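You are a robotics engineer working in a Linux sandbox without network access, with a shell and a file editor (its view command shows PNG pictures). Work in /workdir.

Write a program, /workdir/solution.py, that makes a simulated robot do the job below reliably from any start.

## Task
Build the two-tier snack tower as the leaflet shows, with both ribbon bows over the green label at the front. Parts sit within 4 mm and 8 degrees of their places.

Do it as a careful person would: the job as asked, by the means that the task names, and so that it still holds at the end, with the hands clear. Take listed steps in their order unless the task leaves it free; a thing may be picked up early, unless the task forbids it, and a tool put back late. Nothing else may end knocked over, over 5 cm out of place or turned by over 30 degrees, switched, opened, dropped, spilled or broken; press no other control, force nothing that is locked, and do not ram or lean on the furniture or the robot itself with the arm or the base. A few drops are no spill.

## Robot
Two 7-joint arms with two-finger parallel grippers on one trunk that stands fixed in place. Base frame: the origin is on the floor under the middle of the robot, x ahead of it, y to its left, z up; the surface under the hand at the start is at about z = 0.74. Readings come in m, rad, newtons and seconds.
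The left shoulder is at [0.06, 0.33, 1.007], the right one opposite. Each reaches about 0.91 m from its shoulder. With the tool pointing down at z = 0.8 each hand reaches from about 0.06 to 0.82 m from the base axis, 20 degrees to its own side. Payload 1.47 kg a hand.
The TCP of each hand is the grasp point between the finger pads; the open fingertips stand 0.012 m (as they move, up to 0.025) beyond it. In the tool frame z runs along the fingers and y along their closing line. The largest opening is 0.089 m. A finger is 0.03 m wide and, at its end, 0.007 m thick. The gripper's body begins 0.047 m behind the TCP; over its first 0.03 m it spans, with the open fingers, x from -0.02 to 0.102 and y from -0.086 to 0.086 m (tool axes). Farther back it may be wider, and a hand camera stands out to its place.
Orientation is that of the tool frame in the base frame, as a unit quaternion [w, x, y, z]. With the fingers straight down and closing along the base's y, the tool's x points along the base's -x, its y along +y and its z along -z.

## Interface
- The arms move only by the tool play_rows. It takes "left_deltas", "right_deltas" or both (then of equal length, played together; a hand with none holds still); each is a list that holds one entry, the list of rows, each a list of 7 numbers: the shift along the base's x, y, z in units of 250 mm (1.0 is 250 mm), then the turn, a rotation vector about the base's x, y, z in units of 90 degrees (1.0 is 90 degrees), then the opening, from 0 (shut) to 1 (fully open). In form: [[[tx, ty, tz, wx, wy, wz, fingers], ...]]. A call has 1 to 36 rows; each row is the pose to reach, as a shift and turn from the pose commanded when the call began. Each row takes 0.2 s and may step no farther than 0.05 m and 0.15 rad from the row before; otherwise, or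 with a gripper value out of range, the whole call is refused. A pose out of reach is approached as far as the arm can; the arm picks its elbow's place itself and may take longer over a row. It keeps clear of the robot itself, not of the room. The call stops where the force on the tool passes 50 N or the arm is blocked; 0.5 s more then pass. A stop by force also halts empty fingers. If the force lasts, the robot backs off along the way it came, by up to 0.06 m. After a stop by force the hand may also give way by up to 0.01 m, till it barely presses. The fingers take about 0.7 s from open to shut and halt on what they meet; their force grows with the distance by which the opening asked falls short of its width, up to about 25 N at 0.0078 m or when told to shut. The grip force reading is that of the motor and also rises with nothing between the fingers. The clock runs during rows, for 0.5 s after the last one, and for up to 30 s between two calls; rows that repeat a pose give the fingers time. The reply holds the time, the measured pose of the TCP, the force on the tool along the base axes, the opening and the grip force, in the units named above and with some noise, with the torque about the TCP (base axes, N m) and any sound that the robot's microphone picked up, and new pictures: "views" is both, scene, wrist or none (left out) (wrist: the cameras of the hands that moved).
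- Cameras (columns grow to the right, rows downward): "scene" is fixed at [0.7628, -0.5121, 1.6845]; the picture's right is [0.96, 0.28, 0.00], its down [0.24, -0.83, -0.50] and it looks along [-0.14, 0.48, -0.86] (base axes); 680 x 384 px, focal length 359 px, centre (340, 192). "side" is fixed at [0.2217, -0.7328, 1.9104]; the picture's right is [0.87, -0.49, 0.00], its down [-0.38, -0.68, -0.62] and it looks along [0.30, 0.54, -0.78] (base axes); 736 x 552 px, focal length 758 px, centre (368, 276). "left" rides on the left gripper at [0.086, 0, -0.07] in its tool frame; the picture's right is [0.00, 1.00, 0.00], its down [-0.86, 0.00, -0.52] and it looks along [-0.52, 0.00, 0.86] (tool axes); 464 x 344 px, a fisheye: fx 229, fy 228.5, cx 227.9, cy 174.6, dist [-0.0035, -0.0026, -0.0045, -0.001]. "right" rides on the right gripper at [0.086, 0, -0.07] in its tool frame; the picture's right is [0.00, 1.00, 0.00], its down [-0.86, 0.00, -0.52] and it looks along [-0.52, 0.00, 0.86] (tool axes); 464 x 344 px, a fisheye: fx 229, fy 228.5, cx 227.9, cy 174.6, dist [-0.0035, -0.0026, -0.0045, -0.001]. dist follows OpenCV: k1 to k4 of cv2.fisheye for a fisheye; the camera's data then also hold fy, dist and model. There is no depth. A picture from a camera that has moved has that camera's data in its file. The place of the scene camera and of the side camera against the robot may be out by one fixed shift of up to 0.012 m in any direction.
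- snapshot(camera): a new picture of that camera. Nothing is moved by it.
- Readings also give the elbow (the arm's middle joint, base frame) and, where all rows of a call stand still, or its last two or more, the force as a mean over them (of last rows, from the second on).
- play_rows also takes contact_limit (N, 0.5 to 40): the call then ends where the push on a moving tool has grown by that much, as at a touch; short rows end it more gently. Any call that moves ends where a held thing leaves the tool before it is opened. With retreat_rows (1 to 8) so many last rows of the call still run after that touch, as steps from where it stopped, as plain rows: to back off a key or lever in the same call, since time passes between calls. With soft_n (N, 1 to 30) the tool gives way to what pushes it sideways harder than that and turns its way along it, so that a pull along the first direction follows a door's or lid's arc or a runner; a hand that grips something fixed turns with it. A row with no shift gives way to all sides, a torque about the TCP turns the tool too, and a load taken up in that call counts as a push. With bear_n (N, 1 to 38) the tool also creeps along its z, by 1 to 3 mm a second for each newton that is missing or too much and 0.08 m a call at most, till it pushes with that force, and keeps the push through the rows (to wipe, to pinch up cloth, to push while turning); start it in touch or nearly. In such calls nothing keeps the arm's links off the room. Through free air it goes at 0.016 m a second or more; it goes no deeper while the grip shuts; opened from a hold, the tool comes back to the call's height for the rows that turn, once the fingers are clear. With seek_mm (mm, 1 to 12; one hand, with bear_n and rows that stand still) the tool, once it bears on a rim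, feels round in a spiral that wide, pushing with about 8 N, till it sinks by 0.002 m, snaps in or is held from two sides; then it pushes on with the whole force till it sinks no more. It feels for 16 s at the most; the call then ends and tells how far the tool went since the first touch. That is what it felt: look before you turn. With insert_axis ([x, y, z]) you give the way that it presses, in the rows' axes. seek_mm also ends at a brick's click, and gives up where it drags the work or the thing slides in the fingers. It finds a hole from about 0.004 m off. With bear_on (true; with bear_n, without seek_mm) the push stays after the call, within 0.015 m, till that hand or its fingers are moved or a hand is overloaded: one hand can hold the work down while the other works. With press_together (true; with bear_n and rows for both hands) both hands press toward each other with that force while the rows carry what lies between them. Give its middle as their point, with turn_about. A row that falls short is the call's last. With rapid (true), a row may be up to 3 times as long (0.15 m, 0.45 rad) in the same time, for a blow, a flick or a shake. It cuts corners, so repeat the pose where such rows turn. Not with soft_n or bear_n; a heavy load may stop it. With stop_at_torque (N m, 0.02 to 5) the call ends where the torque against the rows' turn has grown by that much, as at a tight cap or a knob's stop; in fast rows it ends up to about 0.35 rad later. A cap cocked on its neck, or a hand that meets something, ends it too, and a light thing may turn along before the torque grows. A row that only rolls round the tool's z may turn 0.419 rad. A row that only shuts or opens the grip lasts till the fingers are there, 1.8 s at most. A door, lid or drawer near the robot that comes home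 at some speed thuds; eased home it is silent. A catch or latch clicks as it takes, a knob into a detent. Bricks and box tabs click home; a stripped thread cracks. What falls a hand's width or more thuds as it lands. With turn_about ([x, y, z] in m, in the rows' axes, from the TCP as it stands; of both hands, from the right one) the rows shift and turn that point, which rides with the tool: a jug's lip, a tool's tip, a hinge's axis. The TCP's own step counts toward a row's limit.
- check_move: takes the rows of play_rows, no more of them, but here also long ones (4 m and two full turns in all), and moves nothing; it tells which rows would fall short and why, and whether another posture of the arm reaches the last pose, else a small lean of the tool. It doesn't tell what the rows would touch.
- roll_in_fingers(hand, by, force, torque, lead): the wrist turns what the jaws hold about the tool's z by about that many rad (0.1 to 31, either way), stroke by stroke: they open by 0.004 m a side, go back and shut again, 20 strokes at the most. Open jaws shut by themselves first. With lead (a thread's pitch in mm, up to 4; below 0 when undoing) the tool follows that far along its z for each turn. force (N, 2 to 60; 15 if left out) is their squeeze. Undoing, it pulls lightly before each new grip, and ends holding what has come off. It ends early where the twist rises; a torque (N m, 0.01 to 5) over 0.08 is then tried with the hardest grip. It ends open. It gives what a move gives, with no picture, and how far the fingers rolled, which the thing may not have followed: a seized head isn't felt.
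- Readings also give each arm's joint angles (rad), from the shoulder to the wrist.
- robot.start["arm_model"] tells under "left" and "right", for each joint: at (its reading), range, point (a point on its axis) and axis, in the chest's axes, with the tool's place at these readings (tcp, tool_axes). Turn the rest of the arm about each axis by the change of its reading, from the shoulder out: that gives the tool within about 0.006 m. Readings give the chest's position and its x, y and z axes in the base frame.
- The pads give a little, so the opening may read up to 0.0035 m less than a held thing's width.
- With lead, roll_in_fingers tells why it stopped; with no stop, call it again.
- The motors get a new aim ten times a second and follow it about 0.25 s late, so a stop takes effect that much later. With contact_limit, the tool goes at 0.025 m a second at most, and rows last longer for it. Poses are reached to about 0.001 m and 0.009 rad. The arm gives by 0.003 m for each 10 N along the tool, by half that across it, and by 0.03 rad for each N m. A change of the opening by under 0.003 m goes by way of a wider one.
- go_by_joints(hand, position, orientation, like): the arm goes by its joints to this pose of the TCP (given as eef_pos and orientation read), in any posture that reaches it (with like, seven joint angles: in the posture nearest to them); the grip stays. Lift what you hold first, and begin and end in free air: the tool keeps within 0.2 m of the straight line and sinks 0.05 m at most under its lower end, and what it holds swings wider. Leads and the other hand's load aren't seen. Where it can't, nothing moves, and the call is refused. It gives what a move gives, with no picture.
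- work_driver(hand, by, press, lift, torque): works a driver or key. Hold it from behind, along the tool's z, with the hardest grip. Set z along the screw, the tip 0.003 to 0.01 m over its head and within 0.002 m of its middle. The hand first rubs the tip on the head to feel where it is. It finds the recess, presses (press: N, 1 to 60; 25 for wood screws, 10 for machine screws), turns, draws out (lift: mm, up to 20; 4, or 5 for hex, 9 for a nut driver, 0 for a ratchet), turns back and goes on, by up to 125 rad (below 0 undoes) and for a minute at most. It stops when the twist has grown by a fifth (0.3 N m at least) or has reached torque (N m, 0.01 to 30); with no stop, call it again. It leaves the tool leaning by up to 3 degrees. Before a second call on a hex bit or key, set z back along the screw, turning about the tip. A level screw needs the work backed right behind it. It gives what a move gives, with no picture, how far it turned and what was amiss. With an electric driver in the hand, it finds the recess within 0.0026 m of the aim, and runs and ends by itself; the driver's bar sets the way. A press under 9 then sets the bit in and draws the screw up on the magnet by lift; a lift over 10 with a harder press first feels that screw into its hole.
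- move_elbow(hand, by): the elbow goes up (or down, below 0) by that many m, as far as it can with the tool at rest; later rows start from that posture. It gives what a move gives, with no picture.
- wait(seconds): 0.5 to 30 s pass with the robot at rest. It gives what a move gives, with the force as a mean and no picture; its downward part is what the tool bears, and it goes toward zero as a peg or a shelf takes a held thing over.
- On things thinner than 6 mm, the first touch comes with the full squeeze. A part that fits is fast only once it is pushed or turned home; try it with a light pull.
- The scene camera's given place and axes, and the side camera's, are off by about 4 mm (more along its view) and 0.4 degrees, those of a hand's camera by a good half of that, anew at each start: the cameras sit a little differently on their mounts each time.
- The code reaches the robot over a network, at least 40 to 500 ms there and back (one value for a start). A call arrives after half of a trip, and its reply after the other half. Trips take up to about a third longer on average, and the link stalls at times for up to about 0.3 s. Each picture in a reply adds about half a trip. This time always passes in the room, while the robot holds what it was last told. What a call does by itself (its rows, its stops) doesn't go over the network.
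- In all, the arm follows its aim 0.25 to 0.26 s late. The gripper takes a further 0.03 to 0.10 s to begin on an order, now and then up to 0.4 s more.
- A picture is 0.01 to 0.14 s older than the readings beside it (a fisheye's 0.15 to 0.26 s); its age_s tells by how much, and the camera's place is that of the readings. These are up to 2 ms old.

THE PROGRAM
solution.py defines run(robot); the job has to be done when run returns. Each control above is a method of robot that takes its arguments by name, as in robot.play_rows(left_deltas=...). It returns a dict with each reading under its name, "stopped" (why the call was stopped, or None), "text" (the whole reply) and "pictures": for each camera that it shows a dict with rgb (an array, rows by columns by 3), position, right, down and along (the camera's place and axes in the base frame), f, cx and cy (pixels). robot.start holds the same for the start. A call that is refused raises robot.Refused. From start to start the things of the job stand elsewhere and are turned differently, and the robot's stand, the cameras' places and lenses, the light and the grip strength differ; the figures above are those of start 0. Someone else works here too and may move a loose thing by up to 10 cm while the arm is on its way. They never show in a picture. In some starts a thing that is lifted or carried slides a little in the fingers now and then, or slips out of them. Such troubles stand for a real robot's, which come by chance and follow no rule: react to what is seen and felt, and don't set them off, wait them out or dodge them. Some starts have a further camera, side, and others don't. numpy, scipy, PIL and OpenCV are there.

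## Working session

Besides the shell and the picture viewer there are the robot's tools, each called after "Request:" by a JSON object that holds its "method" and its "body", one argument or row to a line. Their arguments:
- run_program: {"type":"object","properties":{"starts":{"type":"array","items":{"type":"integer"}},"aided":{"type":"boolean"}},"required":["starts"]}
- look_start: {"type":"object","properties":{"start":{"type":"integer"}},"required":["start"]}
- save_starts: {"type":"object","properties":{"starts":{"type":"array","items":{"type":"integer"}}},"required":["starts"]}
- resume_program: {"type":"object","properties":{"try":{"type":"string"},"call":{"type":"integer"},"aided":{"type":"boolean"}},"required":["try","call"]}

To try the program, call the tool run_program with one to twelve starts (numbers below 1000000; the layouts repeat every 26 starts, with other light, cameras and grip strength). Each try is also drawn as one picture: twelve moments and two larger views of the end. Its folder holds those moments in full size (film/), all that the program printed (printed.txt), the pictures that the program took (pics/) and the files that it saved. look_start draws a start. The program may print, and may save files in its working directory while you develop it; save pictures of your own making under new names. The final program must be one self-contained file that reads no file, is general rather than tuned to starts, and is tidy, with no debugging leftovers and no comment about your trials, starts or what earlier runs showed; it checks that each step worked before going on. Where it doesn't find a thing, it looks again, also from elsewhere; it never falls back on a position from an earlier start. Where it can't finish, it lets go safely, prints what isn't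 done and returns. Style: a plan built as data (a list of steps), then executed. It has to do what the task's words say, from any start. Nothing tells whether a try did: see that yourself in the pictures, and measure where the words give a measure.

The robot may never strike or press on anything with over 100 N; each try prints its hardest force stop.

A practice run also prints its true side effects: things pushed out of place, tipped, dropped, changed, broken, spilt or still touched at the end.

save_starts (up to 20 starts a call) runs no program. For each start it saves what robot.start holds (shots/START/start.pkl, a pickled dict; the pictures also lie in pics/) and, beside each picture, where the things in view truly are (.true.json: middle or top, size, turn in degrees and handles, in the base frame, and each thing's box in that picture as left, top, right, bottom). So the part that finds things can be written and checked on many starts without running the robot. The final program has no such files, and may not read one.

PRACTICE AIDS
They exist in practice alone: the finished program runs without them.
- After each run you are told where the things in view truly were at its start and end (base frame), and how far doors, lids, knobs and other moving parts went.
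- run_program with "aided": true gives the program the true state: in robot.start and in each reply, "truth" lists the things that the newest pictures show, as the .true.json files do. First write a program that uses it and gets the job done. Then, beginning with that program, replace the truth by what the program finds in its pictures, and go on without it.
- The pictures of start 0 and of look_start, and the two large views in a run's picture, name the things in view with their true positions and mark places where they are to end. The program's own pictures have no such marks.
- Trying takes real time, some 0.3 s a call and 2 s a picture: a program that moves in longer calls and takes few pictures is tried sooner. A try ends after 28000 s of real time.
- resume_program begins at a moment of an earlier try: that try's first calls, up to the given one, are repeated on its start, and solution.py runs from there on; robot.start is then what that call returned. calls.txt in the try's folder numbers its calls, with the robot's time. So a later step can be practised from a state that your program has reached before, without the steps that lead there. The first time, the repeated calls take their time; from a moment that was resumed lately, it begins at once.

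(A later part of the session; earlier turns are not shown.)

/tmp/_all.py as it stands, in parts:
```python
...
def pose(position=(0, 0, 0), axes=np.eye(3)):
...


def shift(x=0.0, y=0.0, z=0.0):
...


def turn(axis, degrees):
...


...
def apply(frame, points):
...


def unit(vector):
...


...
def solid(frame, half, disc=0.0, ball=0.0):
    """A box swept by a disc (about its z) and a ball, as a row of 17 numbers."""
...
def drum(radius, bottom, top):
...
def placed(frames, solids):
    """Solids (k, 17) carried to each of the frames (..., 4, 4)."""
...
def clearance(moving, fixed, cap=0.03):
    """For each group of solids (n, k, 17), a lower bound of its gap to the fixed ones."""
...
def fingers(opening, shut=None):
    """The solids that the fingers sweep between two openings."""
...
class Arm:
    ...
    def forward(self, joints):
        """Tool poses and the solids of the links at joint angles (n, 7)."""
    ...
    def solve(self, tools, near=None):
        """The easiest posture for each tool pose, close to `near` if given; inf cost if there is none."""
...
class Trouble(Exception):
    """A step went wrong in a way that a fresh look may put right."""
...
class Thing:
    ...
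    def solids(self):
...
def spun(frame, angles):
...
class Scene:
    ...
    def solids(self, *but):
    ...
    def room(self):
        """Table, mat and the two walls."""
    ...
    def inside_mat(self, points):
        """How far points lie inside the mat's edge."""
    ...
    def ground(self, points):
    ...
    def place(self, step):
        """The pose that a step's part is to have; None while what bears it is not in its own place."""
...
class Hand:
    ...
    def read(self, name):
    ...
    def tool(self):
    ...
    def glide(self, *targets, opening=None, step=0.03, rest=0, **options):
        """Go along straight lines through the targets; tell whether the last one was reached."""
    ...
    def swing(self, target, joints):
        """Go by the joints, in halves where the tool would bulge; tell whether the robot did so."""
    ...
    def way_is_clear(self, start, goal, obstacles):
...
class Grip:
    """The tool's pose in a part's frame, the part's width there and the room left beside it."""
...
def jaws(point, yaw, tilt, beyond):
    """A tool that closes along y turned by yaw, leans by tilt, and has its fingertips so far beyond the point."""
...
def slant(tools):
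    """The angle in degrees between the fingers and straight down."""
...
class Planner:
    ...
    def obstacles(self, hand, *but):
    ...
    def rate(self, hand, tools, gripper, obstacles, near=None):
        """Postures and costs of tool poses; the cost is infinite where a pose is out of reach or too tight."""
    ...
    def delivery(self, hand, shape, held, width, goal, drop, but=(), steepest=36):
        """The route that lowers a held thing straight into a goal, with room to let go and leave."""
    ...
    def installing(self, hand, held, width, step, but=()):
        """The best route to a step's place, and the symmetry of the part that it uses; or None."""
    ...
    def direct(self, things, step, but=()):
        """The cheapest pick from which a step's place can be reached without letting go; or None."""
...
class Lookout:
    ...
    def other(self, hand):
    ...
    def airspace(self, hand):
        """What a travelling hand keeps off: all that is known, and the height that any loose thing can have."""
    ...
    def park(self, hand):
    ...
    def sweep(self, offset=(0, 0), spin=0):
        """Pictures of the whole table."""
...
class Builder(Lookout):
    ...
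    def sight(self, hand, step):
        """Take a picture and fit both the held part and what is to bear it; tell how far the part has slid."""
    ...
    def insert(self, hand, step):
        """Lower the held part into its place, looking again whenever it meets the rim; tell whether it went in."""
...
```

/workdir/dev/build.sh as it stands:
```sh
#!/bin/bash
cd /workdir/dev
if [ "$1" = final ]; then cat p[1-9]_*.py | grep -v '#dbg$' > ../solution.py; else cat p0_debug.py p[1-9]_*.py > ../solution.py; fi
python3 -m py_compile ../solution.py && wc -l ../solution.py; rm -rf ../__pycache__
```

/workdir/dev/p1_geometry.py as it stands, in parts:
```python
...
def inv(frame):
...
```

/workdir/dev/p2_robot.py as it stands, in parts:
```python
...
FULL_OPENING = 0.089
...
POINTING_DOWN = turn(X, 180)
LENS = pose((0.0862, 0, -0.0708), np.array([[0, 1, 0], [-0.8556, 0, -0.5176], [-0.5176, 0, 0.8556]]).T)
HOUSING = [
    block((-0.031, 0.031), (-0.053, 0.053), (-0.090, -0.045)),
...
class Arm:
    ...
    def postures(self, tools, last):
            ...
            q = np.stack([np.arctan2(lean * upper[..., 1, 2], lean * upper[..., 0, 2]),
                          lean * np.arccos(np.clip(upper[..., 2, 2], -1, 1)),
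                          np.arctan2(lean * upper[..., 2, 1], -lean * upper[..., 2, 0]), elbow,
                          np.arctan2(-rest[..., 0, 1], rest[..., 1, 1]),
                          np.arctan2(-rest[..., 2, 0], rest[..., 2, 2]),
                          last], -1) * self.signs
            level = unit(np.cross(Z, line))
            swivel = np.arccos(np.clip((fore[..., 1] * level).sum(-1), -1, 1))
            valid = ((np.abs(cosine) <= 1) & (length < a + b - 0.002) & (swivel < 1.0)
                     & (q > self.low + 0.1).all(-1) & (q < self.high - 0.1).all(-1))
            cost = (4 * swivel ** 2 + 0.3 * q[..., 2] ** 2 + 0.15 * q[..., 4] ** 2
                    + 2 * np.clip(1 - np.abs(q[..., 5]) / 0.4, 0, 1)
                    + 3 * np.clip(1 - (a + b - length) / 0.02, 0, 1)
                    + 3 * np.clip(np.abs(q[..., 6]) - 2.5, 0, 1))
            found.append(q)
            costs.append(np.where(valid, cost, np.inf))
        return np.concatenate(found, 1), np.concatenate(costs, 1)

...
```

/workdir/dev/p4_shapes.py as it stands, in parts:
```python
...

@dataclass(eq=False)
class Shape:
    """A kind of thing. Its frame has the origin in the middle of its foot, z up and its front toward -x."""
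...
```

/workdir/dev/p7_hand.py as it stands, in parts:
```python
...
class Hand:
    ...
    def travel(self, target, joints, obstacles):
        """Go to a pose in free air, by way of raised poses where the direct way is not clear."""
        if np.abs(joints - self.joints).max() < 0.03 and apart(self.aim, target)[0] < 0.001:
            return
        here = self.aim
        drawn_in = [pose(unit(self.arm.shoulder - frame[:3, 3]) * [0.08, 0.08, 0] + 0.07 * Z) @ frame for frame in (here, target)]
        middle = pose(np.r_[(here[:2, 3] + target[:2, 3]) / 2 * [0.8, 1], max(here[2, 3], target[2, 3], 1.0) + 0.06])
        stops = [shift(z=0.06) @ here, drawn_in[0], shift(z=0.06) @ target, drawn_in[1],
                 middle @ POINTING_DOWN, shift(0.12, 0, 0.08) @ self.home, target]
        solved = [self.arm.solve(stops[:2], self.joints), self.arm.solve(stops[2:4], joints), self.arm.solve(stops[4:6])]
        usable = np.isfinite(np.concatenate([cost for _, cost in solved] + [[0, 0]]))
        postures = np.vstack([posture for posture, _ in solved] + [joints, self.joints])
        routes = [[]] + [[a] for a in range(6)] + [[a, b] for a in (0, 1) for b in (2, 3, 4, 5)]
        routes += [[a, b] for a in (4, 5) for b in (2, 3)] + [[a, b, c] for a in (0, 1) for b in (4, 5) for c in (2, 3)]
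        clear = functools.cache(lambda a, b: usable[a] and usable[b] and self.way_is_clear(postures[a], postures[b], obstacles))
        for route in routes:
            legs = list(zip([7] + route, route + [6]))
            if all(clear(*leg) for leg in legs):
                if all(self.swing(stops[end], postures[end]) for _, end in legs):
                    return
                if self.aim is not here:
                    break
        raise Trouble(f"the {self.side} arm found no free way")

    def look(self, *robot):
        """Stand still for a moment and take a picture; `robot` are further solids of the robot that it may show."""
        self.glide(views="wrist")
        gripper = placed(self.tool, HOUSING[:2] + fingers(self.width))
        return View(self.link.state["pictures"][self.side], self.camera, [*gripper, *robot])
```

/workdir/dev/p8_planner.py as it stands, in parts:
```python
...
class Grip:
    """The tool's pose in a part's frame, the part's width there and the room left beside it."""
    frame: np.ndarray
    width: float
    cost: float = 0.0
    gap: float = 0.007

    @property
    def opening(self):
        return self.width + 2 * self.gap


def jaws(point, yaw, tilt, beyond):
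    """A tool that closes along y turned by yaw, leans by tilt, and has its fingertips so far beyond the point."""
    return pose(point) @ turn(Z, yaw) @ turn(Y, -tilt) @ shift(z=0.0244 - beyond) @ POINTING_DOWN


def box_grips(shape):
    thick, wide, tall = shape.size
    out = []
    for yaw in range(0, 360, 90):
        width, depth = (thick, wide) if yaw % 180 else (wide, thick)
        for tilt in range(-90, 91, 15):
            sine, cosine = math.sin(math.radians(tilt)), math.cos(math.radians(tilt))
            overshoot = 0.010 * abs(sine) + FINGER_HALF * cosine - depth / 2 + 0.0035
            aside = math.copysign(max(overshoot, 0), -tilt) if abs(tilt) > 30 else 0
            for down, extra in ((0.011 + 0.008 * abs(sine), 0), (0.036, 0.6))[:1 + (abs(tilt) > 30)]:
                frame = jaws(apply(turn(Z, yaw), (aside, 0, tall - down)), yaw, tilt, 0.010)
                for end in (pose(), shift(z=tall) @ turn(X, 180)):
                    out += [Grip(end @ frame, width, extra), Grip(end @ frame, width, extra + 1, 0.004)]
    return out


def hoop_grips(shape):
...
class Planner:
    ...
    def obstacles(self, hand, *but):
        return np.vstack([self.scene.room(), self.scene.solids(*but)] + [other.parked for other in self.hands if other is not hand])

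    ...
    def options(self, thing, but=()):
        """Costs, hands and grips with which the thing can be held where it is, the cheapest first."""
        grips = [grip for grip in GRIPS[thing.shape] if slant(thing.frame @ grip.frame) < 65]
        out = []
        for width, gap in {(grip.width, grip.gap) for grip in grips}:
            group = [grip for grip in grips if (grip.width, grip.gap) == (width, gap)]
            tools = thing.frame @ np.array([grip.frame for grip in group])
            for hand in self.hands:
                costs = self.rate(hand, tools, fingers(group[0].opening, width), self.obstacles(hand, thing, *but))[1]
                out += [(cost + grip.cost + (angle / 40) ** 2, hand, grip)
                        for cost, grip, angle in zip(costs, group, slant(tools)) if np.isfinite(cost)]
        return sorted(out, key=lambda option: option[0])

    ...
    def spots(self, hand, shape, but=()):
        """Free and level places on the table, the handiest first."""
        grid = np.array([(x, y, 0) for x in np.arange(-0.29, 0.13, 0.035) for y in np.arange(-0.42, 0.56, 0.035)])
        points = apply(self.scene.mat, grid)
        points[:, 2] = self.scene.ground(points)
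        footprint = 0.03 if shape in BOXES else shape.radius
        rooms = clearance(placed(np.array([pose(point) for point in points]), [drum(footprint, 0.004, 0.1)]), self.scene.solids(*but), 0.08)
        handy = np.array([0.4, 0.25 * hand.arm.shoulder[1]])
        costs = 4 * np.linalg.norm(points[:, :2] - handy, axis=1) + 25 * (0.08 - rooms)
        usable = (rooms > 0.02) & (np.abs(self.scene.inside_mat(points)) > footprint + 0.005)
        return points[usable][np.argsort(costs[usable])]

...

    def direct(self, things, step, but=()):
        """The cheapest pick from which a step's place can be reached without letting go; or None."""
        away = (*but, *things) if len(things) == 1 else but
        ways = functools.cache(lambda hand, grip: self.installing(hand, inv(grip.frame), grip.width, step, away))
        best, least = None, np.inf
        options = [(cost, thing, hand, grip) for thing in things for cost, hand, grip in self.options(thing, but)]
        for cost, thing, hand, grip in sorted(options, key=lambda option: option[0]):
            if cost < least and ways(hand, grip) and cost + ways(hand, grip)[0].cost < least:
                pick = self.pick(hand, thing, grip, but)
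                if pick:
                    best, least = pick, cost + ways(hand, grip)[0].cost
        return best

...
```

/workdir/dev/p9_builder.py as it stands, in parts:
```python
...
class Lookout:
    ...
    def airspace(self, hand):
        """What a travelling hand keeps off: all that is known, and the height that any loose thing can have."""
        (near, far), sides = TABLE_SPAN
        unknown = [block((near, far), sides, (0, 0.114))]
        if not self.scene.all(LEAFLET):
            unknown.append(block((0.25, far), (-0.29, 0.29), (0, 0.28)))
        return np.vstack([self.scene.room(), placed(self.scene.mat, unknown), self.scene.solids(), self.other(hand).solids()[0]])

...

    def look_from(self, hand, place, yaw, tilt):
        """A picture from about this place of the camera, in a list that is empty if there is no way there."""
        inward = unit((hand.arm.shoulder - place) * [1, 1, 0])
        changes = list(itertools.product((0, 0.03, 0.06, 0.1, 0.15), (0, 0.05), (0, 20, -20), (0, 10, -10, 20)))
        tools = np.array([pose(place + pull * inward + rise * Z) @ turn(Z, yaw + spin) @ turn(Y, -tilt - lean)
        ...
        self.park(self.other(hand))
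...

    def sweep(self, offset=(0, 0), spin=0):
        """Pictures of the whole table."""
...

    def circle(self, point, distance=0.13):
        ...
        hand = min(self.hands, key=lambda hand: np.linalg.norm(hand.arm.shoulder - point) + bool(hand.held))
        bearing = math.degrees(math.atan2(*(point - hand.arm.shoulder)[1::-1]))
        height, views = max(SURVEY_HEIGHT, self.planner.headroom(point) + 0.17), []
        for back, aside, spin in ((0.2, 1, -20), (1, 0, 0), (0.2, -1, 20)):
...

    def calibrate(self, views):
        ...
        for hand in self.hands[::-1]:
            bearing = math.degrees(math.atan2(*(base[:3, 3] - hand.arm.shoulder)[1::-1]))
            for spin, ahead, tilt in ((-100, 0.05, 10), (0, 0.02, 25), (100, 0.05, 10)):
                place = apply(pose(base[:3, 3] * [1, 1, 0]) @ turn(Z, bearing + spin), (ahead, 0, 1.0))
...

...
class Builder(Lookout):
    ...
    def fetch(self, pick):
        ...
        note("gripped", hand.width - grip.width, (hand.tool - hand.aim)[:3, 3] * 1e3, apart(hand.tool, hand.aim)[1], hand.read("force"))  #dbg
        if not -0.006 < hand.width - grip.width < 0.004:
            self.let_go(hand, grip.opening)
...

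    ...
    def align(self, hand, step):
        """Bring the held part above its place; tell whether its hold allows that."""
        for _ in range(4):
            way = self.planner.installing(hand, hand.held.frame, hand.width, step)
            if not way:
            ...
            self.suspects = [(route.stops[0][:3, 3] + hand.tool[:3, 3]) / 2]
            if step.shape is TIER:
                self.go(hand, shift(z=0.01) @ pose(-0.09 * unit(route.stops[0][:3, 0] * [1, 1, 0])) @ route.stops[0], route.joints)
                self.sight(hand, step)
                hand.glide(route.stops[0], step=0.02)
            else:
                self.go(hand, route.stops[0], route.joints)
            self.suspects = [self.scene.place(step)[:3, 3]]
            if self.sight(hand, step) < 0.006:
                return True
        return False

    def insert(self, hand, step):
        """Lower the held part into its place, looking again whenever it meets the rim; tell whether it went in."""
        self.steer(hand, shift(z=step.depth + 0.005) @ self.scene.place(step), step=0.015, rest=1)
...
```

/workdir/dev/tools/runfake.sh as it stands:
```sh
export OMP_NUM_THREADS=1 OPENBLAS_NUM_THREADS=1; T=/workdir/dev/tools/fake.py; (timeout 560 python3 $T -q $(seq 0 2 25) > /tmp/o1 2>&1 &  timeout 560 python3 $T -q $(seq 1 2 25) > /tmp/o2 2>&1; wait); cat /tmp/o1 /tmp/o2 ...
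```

View /tmp/v/a.png

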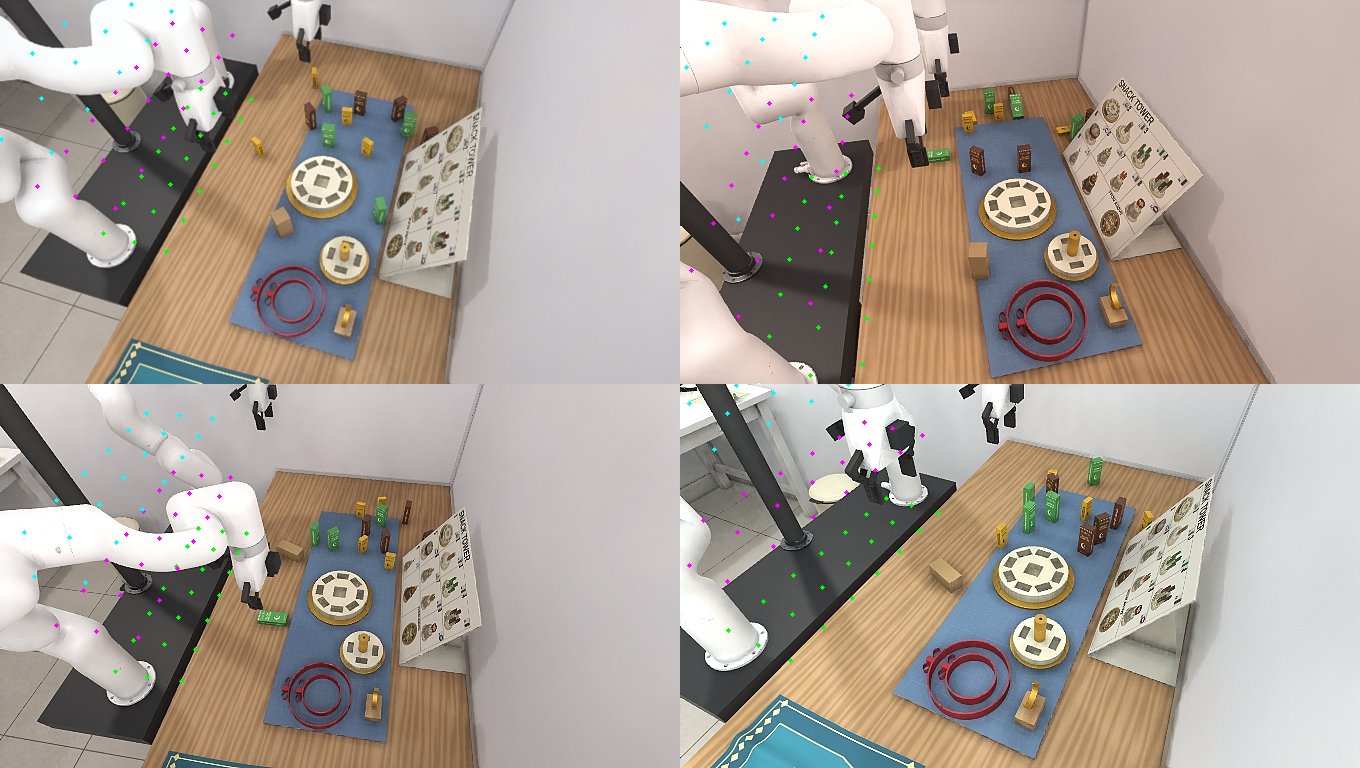

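```bash
cd /workdir/dev; cat > tools/ed.py <<'E'
def sub(f,a,b):
    f='/workdir/dev/'+[x for x in __import__('os').listdir('/workdir/dev') if x.startswith(f) and x.endswith('.py')][0]
    s=open(f).read(); assert s.count(a)==1,(f,s.count(a),a[:80]); open(f,'w').write(s.replace(a,b))
def cut(f,a,b,new):
    "replace from the start of a up to (not including) b"
    f='/workdir/dev/'+[x for x in __import__('os').listdir('/workdir/dev') if x.startswith(f) and x.endswith('.py')][0]
    s=open(f).read(); assert s.count(a)==1,(f,s.count(a),a[:80]); i=s.index(a); j=s.index(b,i+1) if b else len(s); open(f,'w').write(s[:i]+new+s[j:])
E
python3 - <<'E'
import sys; sys.path.insert(0,'tools')
from ed import *
sub('p2','''(length < a + b - 0.002) & (swivel < 1.0)''','''(length < a + b - 0.002) & (length > 0.2) & (swivel < 1.0)''')
sub('p2','''                    + 3 * np.clip(1 - (a + b - length) / 0.02, 0, 1)
''','''                    + 3 * np.clip(1 - (a + b - length) / 0.02, 0, 1) + 4 * np.clip((0.28 - length) / 0.08, 0, 1)
''')
sub('p2','''HOUSING = [''','''POLE = solid(shift(-0.05, 0, 1.3), (0, 0, 0.6), disc=0.05)
HOUSING = [''')
cut('p7','''        here = self.aim
        drawn_in''','''        raise Trouble(f"the {self.side} arm''','''        here = self.aim
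        middle = pose(np.r_[(here[:2, 3] + target[:2, 3]) / 2 * [0.8, 1], max(here[2, 3], target[2, 3], 1.0) + 0.06])
        solved = [self.arm.solve([middle @ POINTING_DOWN, shift(0.12, 0, 0.08) @ self.home])]
        for frame, posture in ((here, self.joints), (target, joints)):
            inward = unit(self.arm.shoulder - frame[:3, 3]) * [0.08, 0.08, 0]
            solved.append(self.arm.solve([pose(0.06 * Z) @ frame, pose(inward + 0.07 * Z) @ frame], posture))
            solved.append(([posture - 0.3 * np.eye(7)[1]], [0]))
        postures = np.array([self.joints, joints] + [q for found in solved for q, cost in zip(*found) if np.isfinite(cost)])
        stops = [here, target, *self.arm.forward(postures[2:])[0]]
        lengths = np.abs(postures[:, None] - postures).max(-1) + 0.5
        routes = [list(zip((0, *via), (*via, 1))) for count in range(4) for via in itertools.permutations(range(2, len(stops)), count)]
        clear = functools.cache(lambda a, b: self.way_is_clear(postures[a], postures[b], obstacles))
        refused = set()
        for legs in sorted(routes, key=lambda legs: sum(lengths[leg] for leg in legs)):
            if legs[0] not in refused and all(clear(*leg) for leg in legs):
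                if all(self.swing(stops[end], postures[end]) for _, end in legs):
                    return
                if self.aim is not here:
                    break
                refused.add(legs[0])
''')
# grips
cut('p8','''    """The tool's pose in a part's frame, the part's width''','''def jaws(''','''    """The tool's pose in a part's frame, the part's width there and the room left beside it.

    A skew grip takes a standing pack a little askew, and may hold it by its corners.
    """
    frame: np.ndarray
    width: float
    cost: float = 0.0
    gap: float = 0.007
    skew: bool = False

    @property
    def opening(self):
        return self.width + 2 * self.gap


''')
sub('p8','''                    out += [Grip(end @ frame, width, extra), Grip(end @ frame, width, extra + 1, 0.004)]
''','''                    out += [Grip(end @ frame, width, extra), Grip(end @ frame, width, extra + 1, 0.004)]
                    out += [Grip(end @ turn(Z, skew) @ frame, width, extra + 2 + abs(skew) / 4, 0.004 + depth * abs(skew) / 120, True)
                            for skew in (-20, -10, 10, 20) if 40 < abs(tilt) < 65]
''')
sub('p8','''        grips = [grip for grip in GRIPS[thing.shape] if slant(thing.frame @ grip.frame) < 65]
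''','''        standing = abs(thing.frame[2, 2]) > 0.98
        grips = [grip for grip in GRIPS[thing.shape] if slant(thing.frame @ grip.frame) < 65 and (standing or not grip.skew)]
''')
sub('p8','''        return np.vstack([self.scene.room(), self.scene.solids(*but)] + [other.parked''','''        return np.vstack([self.scene.room(), POLE, self.scene.solids(*but)] + [other.parked''')
cut('p8','''        """Free and level places on the table''','''    def direct(''','''        """The handiest free and level places on the table, and their costs."""
        grid = np.array([(x, y, 0) for x in np.arange(-0.29, 0.13, 0.035) for y in np.arange(-0.42, 0.56, 0.035)])
        points = apply(self.scene.mat, grid)
        points[:, 2] = self.scene.ground(points)
        footprint = 0.03 if shape in BOXES else shape.radius
        frames = np.array([pose(point) for point in points])
        rooms = clearance(placed(frames, [drum(footprint, 0.004, 0.1)]), self.scene.solids(*but), 0.08)
        handy = np.array([0.42, 0.1 * hand.arm.shoulder[1]])
        costs = 4 * np.linalg.norm(points[:, :2] - handy, axis=1) + 25 * (0.08 - rooms)
        costs[(rooms < 0.02) | (np.abs(self.scene.inside_mat(points)) < footprint + 0.005)] = np.inf
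        best = np.argsort(costs)[:min(45, np.isfinite(costs).sum())]
        return frames[best], costs[best]

    def staging(self, hand, shape, held, width, rest, accept, but=()):
        """The route that sets a held thing down on a free spot in a resting pose that is accepted; or None."""
        spots, costs = self.spots(hand, shape, but)
        if slant(rest @ inv(held)) > 65 or not len(spots):
            return None
        goals = (spots[:, None] @ spun(pose(), range(0, 360, 20)) @ rest).reshape(-1, 4, 4)
        opened = fingers(width + 2 * RELEASE_GAP, width)
        costs = costs.repeat(18) + self.rate(hand, goals @ inv(held), opened, self.obstacles(hand, *but))[1]
        for index in np.argsort(costs)[:min(30, np.isfinite(costs).sum())]:
            route = self.delivery(hand, shape, held, width, goals[index], 0, but, 65)
            if route and accept(Thing(shape, goals[index])):
                return route
        return None

''')
cut('p9','''    def look_from(self''','''    def sweep(''','''    def stand_at(self, hand, place, yaw, tilt):
        """Take a hand's camera to about this place; tell whether there was a way."""
        inward = unit((hand.arm.shoulder - place) * [1, 1, 0])
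        changes = list(itertools.product((0, 0.03, 0.06, 0.1, 0.15), (0, 0.05), (0, 20, -20), (0, 10, -10, 20)))
        tools = np.array([pose(place + pull * inward + rise * Z) @ turn(Z, yaw + spin) @ turn(Y, -tilt - lean)
                          @ POINTING_DOWN @ pose(-LENS[:3, 3]) for pull, rise, spin, lean in changes])
        self.park(self.other(hand))
        joints, costs = self.planner.rate(hand, tools, [*fingers(hand.width), *hand.load], self.airspace(hand))
        costs = 0.3 * costs + np.abs(changes) @ [20, 10, 0.03, 0.04]
        for index in np.argsort(costs)[:min(3, np.isfinite(costs).sum())]:
            with contextlib.suppress(Blocked):
                self.go(hand, tools[index], joints[index])
                return True
        return False

    def look_from(self, hand, place, yaw, tilt):
        """A picture from about this place of the camera, in a list that is empty if there is no way there."""
        if not self.stand_at(hand, place, yaw, tilt):
            return []
        if not hand.held and hand.opening < FULL_OPENING:
            hand.glide(opening=FULL_OPENING)
        return [self.look(hand)]

''')
sub('p9','''        return np.vstack([self.scene.room(), placed(''','''        return np.vstack([self.scene.room(), POLE, placed(''')
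sub('p7','''raise Trouble(f"the {self.side} arm''','''raise Blocked(f"the {self.side} arm''')
sub('p6','''@dataclass(eq=False)
class Thing:''','''class Blocked(Trouble):
    """An arm did not get to where it was sent."""


@dataclass(eq=False)
class Thing:''')
sub('p7','''    def look(self, *robot):''','''    def bearing(self, point):
        return math.degrees(math.atan2(*(point - self.arm.shoulder)[1::-1]))

    def look(self, *robot):''')
sub('p9','''        bearing = math.degrees(math.atan2(*(point - hand.arm.shoulder)[1::-1]))
''','''        bearing = hand.bearing(point)
''')
sub('p9','''            bearing = math.degrees(math.atan2(*(base[:3, 3] - hand.arm.shoulder)[1::-1]))
''','''            bearing = hand.bearing(base[:3, 3])
''')
cut('p9','''        for _ in range(4):
            way = self.planner.installing''','''            self.suspects = [self.scene.place(step)[:3, 3]]''','''        if step.shape is TIER:
            point = self.scene.place(step)[:3, 3]
            self.suspects = [point]
            if self.stand_at(hand, point + 0.22 * Z, hand.bearing(point), 0):
                self.sight(hand, step)
        for _ in range(4):
            way = self.planner.installing(hand, hand.held.frame, hand.width, step)
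            if not way:
                return False
            route, hand.held.frame = way[0], hand.held.frame @ way[1]
            self.suspects = [(route.stops[0][:3, 3] + hand.tool[:3, 3]) / 2]
            self.go(hand, route.stops[0], route.joints)
''')
sub('p9','''        if not -0.006 < hand.width - grip.width < 0.004:''','''        if not -0.006 < hand.width - grip.width < (2 * grip.gap - 0.004 if grip.skew else 0.004):''')
E
bash tools/runfake.sh | paste - - | head -50
```

```text
== 0: left 0 picks 18 cpu 8 clock 410	== 2: left 0 picks 18 cpu 9 clock 428
== 4: left 0 picks 26 cpu 18 clock 615	== 6: left 0 picks 20 cpu 11 clock 463
== 8: left 0 picks 23 cpu 17 clock 538	== 10: left 0 picks 21 cpu 14 clock 484
== 12: left 0 picks 19 cpu 11 clock 412	== 14: left 0 picks 20 cpu 10 clock 464
== 16: left 0 picks 20 cpu 11 clock 455	== 18: left 0 picks 22 cpu 16 clock 509
== 20: left 0 picks 18 cpu 11 clock 413	== 22: left 0 picks 21 cpu 13 clock 488
== 24: left 0 picks 23 cpu 18 clock 542	== 1: left 0 picks 18 cpu 9 clock 395
== 3: left 0 picks 25 cpu 16 clock 599	== 5: left 0 picks 20 cpu 8 clock 460
== 7: left 0 picks 19 cpu 10 clock 428	== 9: left 0 picks 21 cpu 10 clock 474
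== 11: left 0 picks 21 cpu 11 clock 465	== 13: left 0 picks 23 cpu 14 clock 539
== 15: left 0 picks 20 cpu 12 clock 447	== 17: left 0 picks 20 cpu 15 clock 458
Trouble with the toffee bar at the front of the upper tier: no grip on the toffee bar was found.	Trouble with the toffee bar at the front of the upper tier: no grip on the toffee bar was found.
Trouble with the toffee bar at the front of the upper tier: no grip on the toffee bar was found.	== 19: left 3 picks 19 cpu 15 clock 451
== 21: left 0 picks 20 cpu 13 clock 448	== 23: left 0 picks 19 cpu 10 clock 431
== 25: left 0 picks 22 cpu 13 clock 493	
```

```bash
cd /workdir/dev; ./build.sh
```

```text
1953 ../solution.py
```

Request:
{"method": "run_program", "body": {
  "starts": [0,5]
}}

```text
start 0: the program crashed; ended at 868 s after 558 calls; force stops 0; side effects: none; picture: runs/012_start0/film.png
truly, at the start (base frame, m): tower base middle [0.564, 0.008, 0.765], turned -90.0 degrees; pandan wafer pack middle [0.772, 0.279, 0.795], turned -174.0 degrees; chocolate wafer pack middle [0.459, 0.226, 0.795], turned -43.0 degrees; pandan wafer pack middle [0.539, 0.165, 0.795], turned -174.0 degrees; chocolate wafer pack middle [0.729, 0.337, 0.795], turned -132.0 degrees; pandan wafer pack middle [0.75, -0.05, 0.795], turned -63.0 degrees; chocolate wafer pack middle [0.601, 0.326, 0.795], turned 176.0 degrees; pandan wafer pack middle [0.488, 0.314, 0.795], turned 128.0 degrees; chocolate wafer pack middle [0.844, 0.248, 0.786], turned 34.0 degrees; toffee bar middle [0.571, 0.268, 0.784], turned 11.0 degrees; toffee bar middle [0.411, 0.42, 0.775], turned -76.0 degrees; toffee bar middle [0.334, 0.076, 0.775], turned 148.0 degrees; toffee bar middle [0.665, 0.161, 0.784], turned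 156.0 degrees; card column middle [0.504, -0.159, 0.796], turned 47.0 degrees; upper tier middle [0.69, -0.2, 0.799], turned -90.0 degrees; large ribbon hoop middle [0.58, -0.34, 0.762], turned -90.0 degrees
truly, at the end (base frame, m): tower base middle [0.563, 0.008, 0.765], turned -91.0 degrees; pandan wafer pack middle [0.497, 0.008, 0.809], turned -90.0 degrees; chocolate wafer pack middle [0.612, 0.054, 0.809], turned -46.0 degrees; pandan wafer pack middle [0.629, 0.007, 0.809], turned -91.0 degrees; chocolate wafer pack middle [0.516, -0.037, 0.809], turned 135.0 degrees; pandan wafer pack middle [0.564, 0.074, 0.809], turned -1.0 degrees; chocolate wafer pack middle [0.608, -0.039, 0.809], turned 44.0 degrees; pandan wafer pack middle [0.563, -0.058, 0.809], turned -1.0 degrees; chocolate wafer pack middle [0.517, 0.056, 0.809], turned 45.0 degrees; toffee bar middle [0.571, 0.268, 0.784], turned 11.0 degrees; toffee bar middle [0.411, 0.42, 0.775], turned -76.0 degrees; toffee bar middle [0.334, 0.076, 0.775], turned 148.0 degrees; toffee bar middle [0.665, 0.161, 0.784], turned 156.0 degrees; card column middle [0.564, 0.008, 0.81], turned -91.0 degrees; upper tier middle [0.321, -0.086, 0.79], turned 51.0 degrees; large ribbon hoop middle [0.554, 0.009, 0.794], turned -91.0 degrees
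per tier on the column 728
[480] gone brown pack [0.61   0.0541 0.8083] 0 227
Trouble with the upper tier on the column: the brown pack is not where it was.
[487] STEP the upper tier on the column 747
[490] gone brown pack [0.61   0.0541 0.8083] 0 224
Trouble with the upper tier on the column: the brown pack is not where it was.
[497] STEP the upper tier on the column 765
[500] gone brown pack [0.61   0.0541 0.8083] 0 264
Trouble with the upper tier on the column: the brown pack is not where it was.
[507] STEP the upper tier on the column 782
[510] gone brown pack [0.61   0.0541 0.8083] 0 249
[510] gone large hoop [0.5539 0.0089 0.794 ] 112 124
Trouble with the upper tier on the column: the brown pack is not where it was.
[517] STEP the upper tier on the column 799
[520] gone brown pack [0.61   0.0541 0.8083] 0 266
Trouble with the upper tier on the column: the brown pack is not where it was.
[527] STEP the upper tier on the column 817
[530] gone brown pack [0.61   0.0541 0.8083] 0 212
Trouble with the upper tier on the column: the brown pack is not where it was.
[537] STEP the upper tier on the column 834
[540] gone brown pack [0.61   0.0541 0.8083] 0 245
Trouble with the upper tier on the column: the brown pack is not where it was.
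[547] set down [ 0.3212 -0.0861  0.74  ] [0. 0. 1.] 8.54e-07
[550] measure upper tier 0.945 146 0.959 [ 0.56 -0.82  0.26] 2.87 [ 0.49 -0.82  0.21] 3.11
[552] short right [ 0.0003 -0.0009  0.0096] stopped in row 8 (right hand): the force on the tool changed by as much as was asked; the  [ 0.6 -1.1  0.4]
[552] down at [-1.1283 -0.6254  1.0508]
[556] track upper tier [-1.19  0.04  0.  ] 0.67 0.916 202
Not done: the upper tier on the column.
Not done: the toffee bar at the back of the upper tier.
Not done: the toffee bar at the right of the upper tier.
Not done: the toffee bar at the left of the upper tier.
Not done: the toffee bar at the front of the upper tier.
Not done: the small hoop round the bars.
Not done: the crescent in the post.
Traceback (most recent call last):
  File "solution.py", line 1953, in run
    audit(builder)  #dbg
    ~~~~~^^^^^^^^^
  File "solution.py", line 29, in audit
    note('cpu',_tm.process_time(),'clock',r['clock'])
                                          ~^^^^^^^^^
KeyError: 'clock'

start 5: the program crashed; ended at 796 s after 498 calls; force stops 0; side effects: st wafer7 is still touched; picture: runs/012_start5/film.png
truly, at the start (base frame, m): tower base middle [0.475, 0.078, 0.765], turned 66.0 degrees; pandan wafer pack middle [0.836, 0.323, 0.751], turned -86.0 degrees; chocolate wafer pack middle [0.566, 0.539, 0.786], turned 89.0 degrees; pandan wafer pack middle [0.645, 0.407, 0.795], turned -50.0 degrees; chocolate wafer pack middle [0.617, 0.53, 0.786], turned -80.0 degrees; pandan wafer pack middle [0.647, 0.343, 0.795], turned 76.0 degrees; chocolate wafer pack middle [0.487, 0.277, 0.795], turned -96.0 degrees; pandan wafer pack middle [0.595, 0.396, 0.795], turned 107.0 degrees; chocolate wafer pack middle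 [0.799, 0.399, 0.786], turned 60.0 degrees; toffee bar middle [0.67, 0.188, 0.784], turned -34.0 degrees; toffee bar middle [0.667, 0.539, 0.775], turned -106.0 degrees; toffee bar middle [0.754, 0.117, 0.784], turned 119.0 degrees; toffee bar middle [0.493, 0.34, 0.784], turned -98.0 degrees; card column middle [0.468, -0.135, 0.796], turned 135.0 degrees; upper tier middle [0.69, -0.15, 0.799], turned -90.0 degrees; large ribbon hoop middle [0.581, -0.29, 0.762], turned -90.0 degrees
truly, at the end (base frame, m): tower base middle [0.521, 0.078, 0.765], turned -90.0 degrees; pandan wafer pack middle [0.454, 0.078, 0.809], turned 90.0 degrees; chocolate wafer pack middle [0.475, 0.032, 0.809], turned 135.0 degrees; pandan wafer pack middle [0.521, 0.145, 0.809], turned 0.0 degrees; chocolate wafer pack middle [0.567, 0.126, 0.809], turned -45.0 degrees; pandan wafer pack middle [0.586, 0.079, 0.809], turned 90.0 degrees; chocolate wafer pack middle [0.568, 0.032, 0.809], turned -135.0 degrees; pandan wafer pack middle [0.522, 0.012, 0.809], turned 0.0 degrees; chocolate wafer pack middle [0.262, 0.33, 0.98], turned 0.0 degrees; toffee bar middle [0.67, 0.188, 0.784], turned -34.0 degrees; toffee bar middle [0.667, 0.539, 0.775], turned -106.0 degrees; toffee bar middle [0.754, 0.117, 0.784], turned 119.0 degrees; toffee bar middle [0.493, 0.34, 0.784], turned -98.0 degrees; card column middle [0.52, 0.079, 0.81], turned 0.0 degrees; upper tier middle [0.69, -0.15, 0.799], turned -90.0 degrees; large ribbon hoop middle [0.581, -0.29, 0.762], turned -90.0 degrees
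 the front left of the base: the brown pack is not where it was.
[430] STEP the brown pack at the front left of the base 663
[433] track base [0.38 0.3  0.  ] 0.102 1 48
[433] measure brown pack 0.978 46 1 [-0.37  0.2   1.83] 0.213 [-0.74  0.1   2.66] 0.599
[435] gone brown pack [0.5681 0.0319 0.8087] 1266 1300
Trouble with the brown pack at the front left of the base: the brown pack is not where it was.
[443] STEP the brown pack at the front left of the base 685
[446] gone brown pack [0.4749 0.0315 0.8084] 491 522
Trouble with the brown pack at the front left of the base: the brown pack is not where it was.
[453] STEP the brown pack at the front left of the base 706
[456] gone brown pack [0.4749 0.0315 0.8084] 468 520
Trouble with the brown pack at the front left of the base: the brown pack is not where it was.
[463] STEP the brown pack at the front left of the base 726
[466] gone brown pack [0.4749 0.0315 0.8084] 542 451
Trouble with the brown pack at the front left of the base: the brown pack is not where it was.
[473] STEP the brown pack at the front left of the base 745
[476] gone brown pack [0.4749 0.0315 0.8084] 471 446
Trouble with the brown pack at the front left of the base: the brown pack is not where it was.
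[483] STEP the brown pack at the front left of the base 765
[486] gone brown pack [0.4749 0.0315 0.8084] 473 393
Trouble with the brown pack at the front left of the base: the brown pack is not where it was.
[494] set down [ 0.3289 -0.0354  0.74  ] [0. 0. 1.] 14.8
[496] gone brown pack [0.5681 0.0319 0.8087] 445 341
Not done: the brown pack at the front left of the base.
Not done: the large hoop round the packs.
Not done: the upper tier on the column.
Not done: the toffee bar at the back of the upper tier.
Not done: the toffee bar at the right of the upper tier.
Not done: the toffee bar at the left of the upper tier.
Not done: the toffee bar at the front of the upper tier.
Not done: the small hoop round the bars.
Not done: the crescent in the post.
Traceback (most recent call last):
  File "solution.py", line 1953, in run
    audit(builder)  #dbg
    ~~~~~^^^^^^^^^
  File "solution.py", line 29, in audit
    note('cpu',_tm.process_time(),'clock',r['clock'])
                                          ~^^^^^^^^^
KeyError: 'clock'
```

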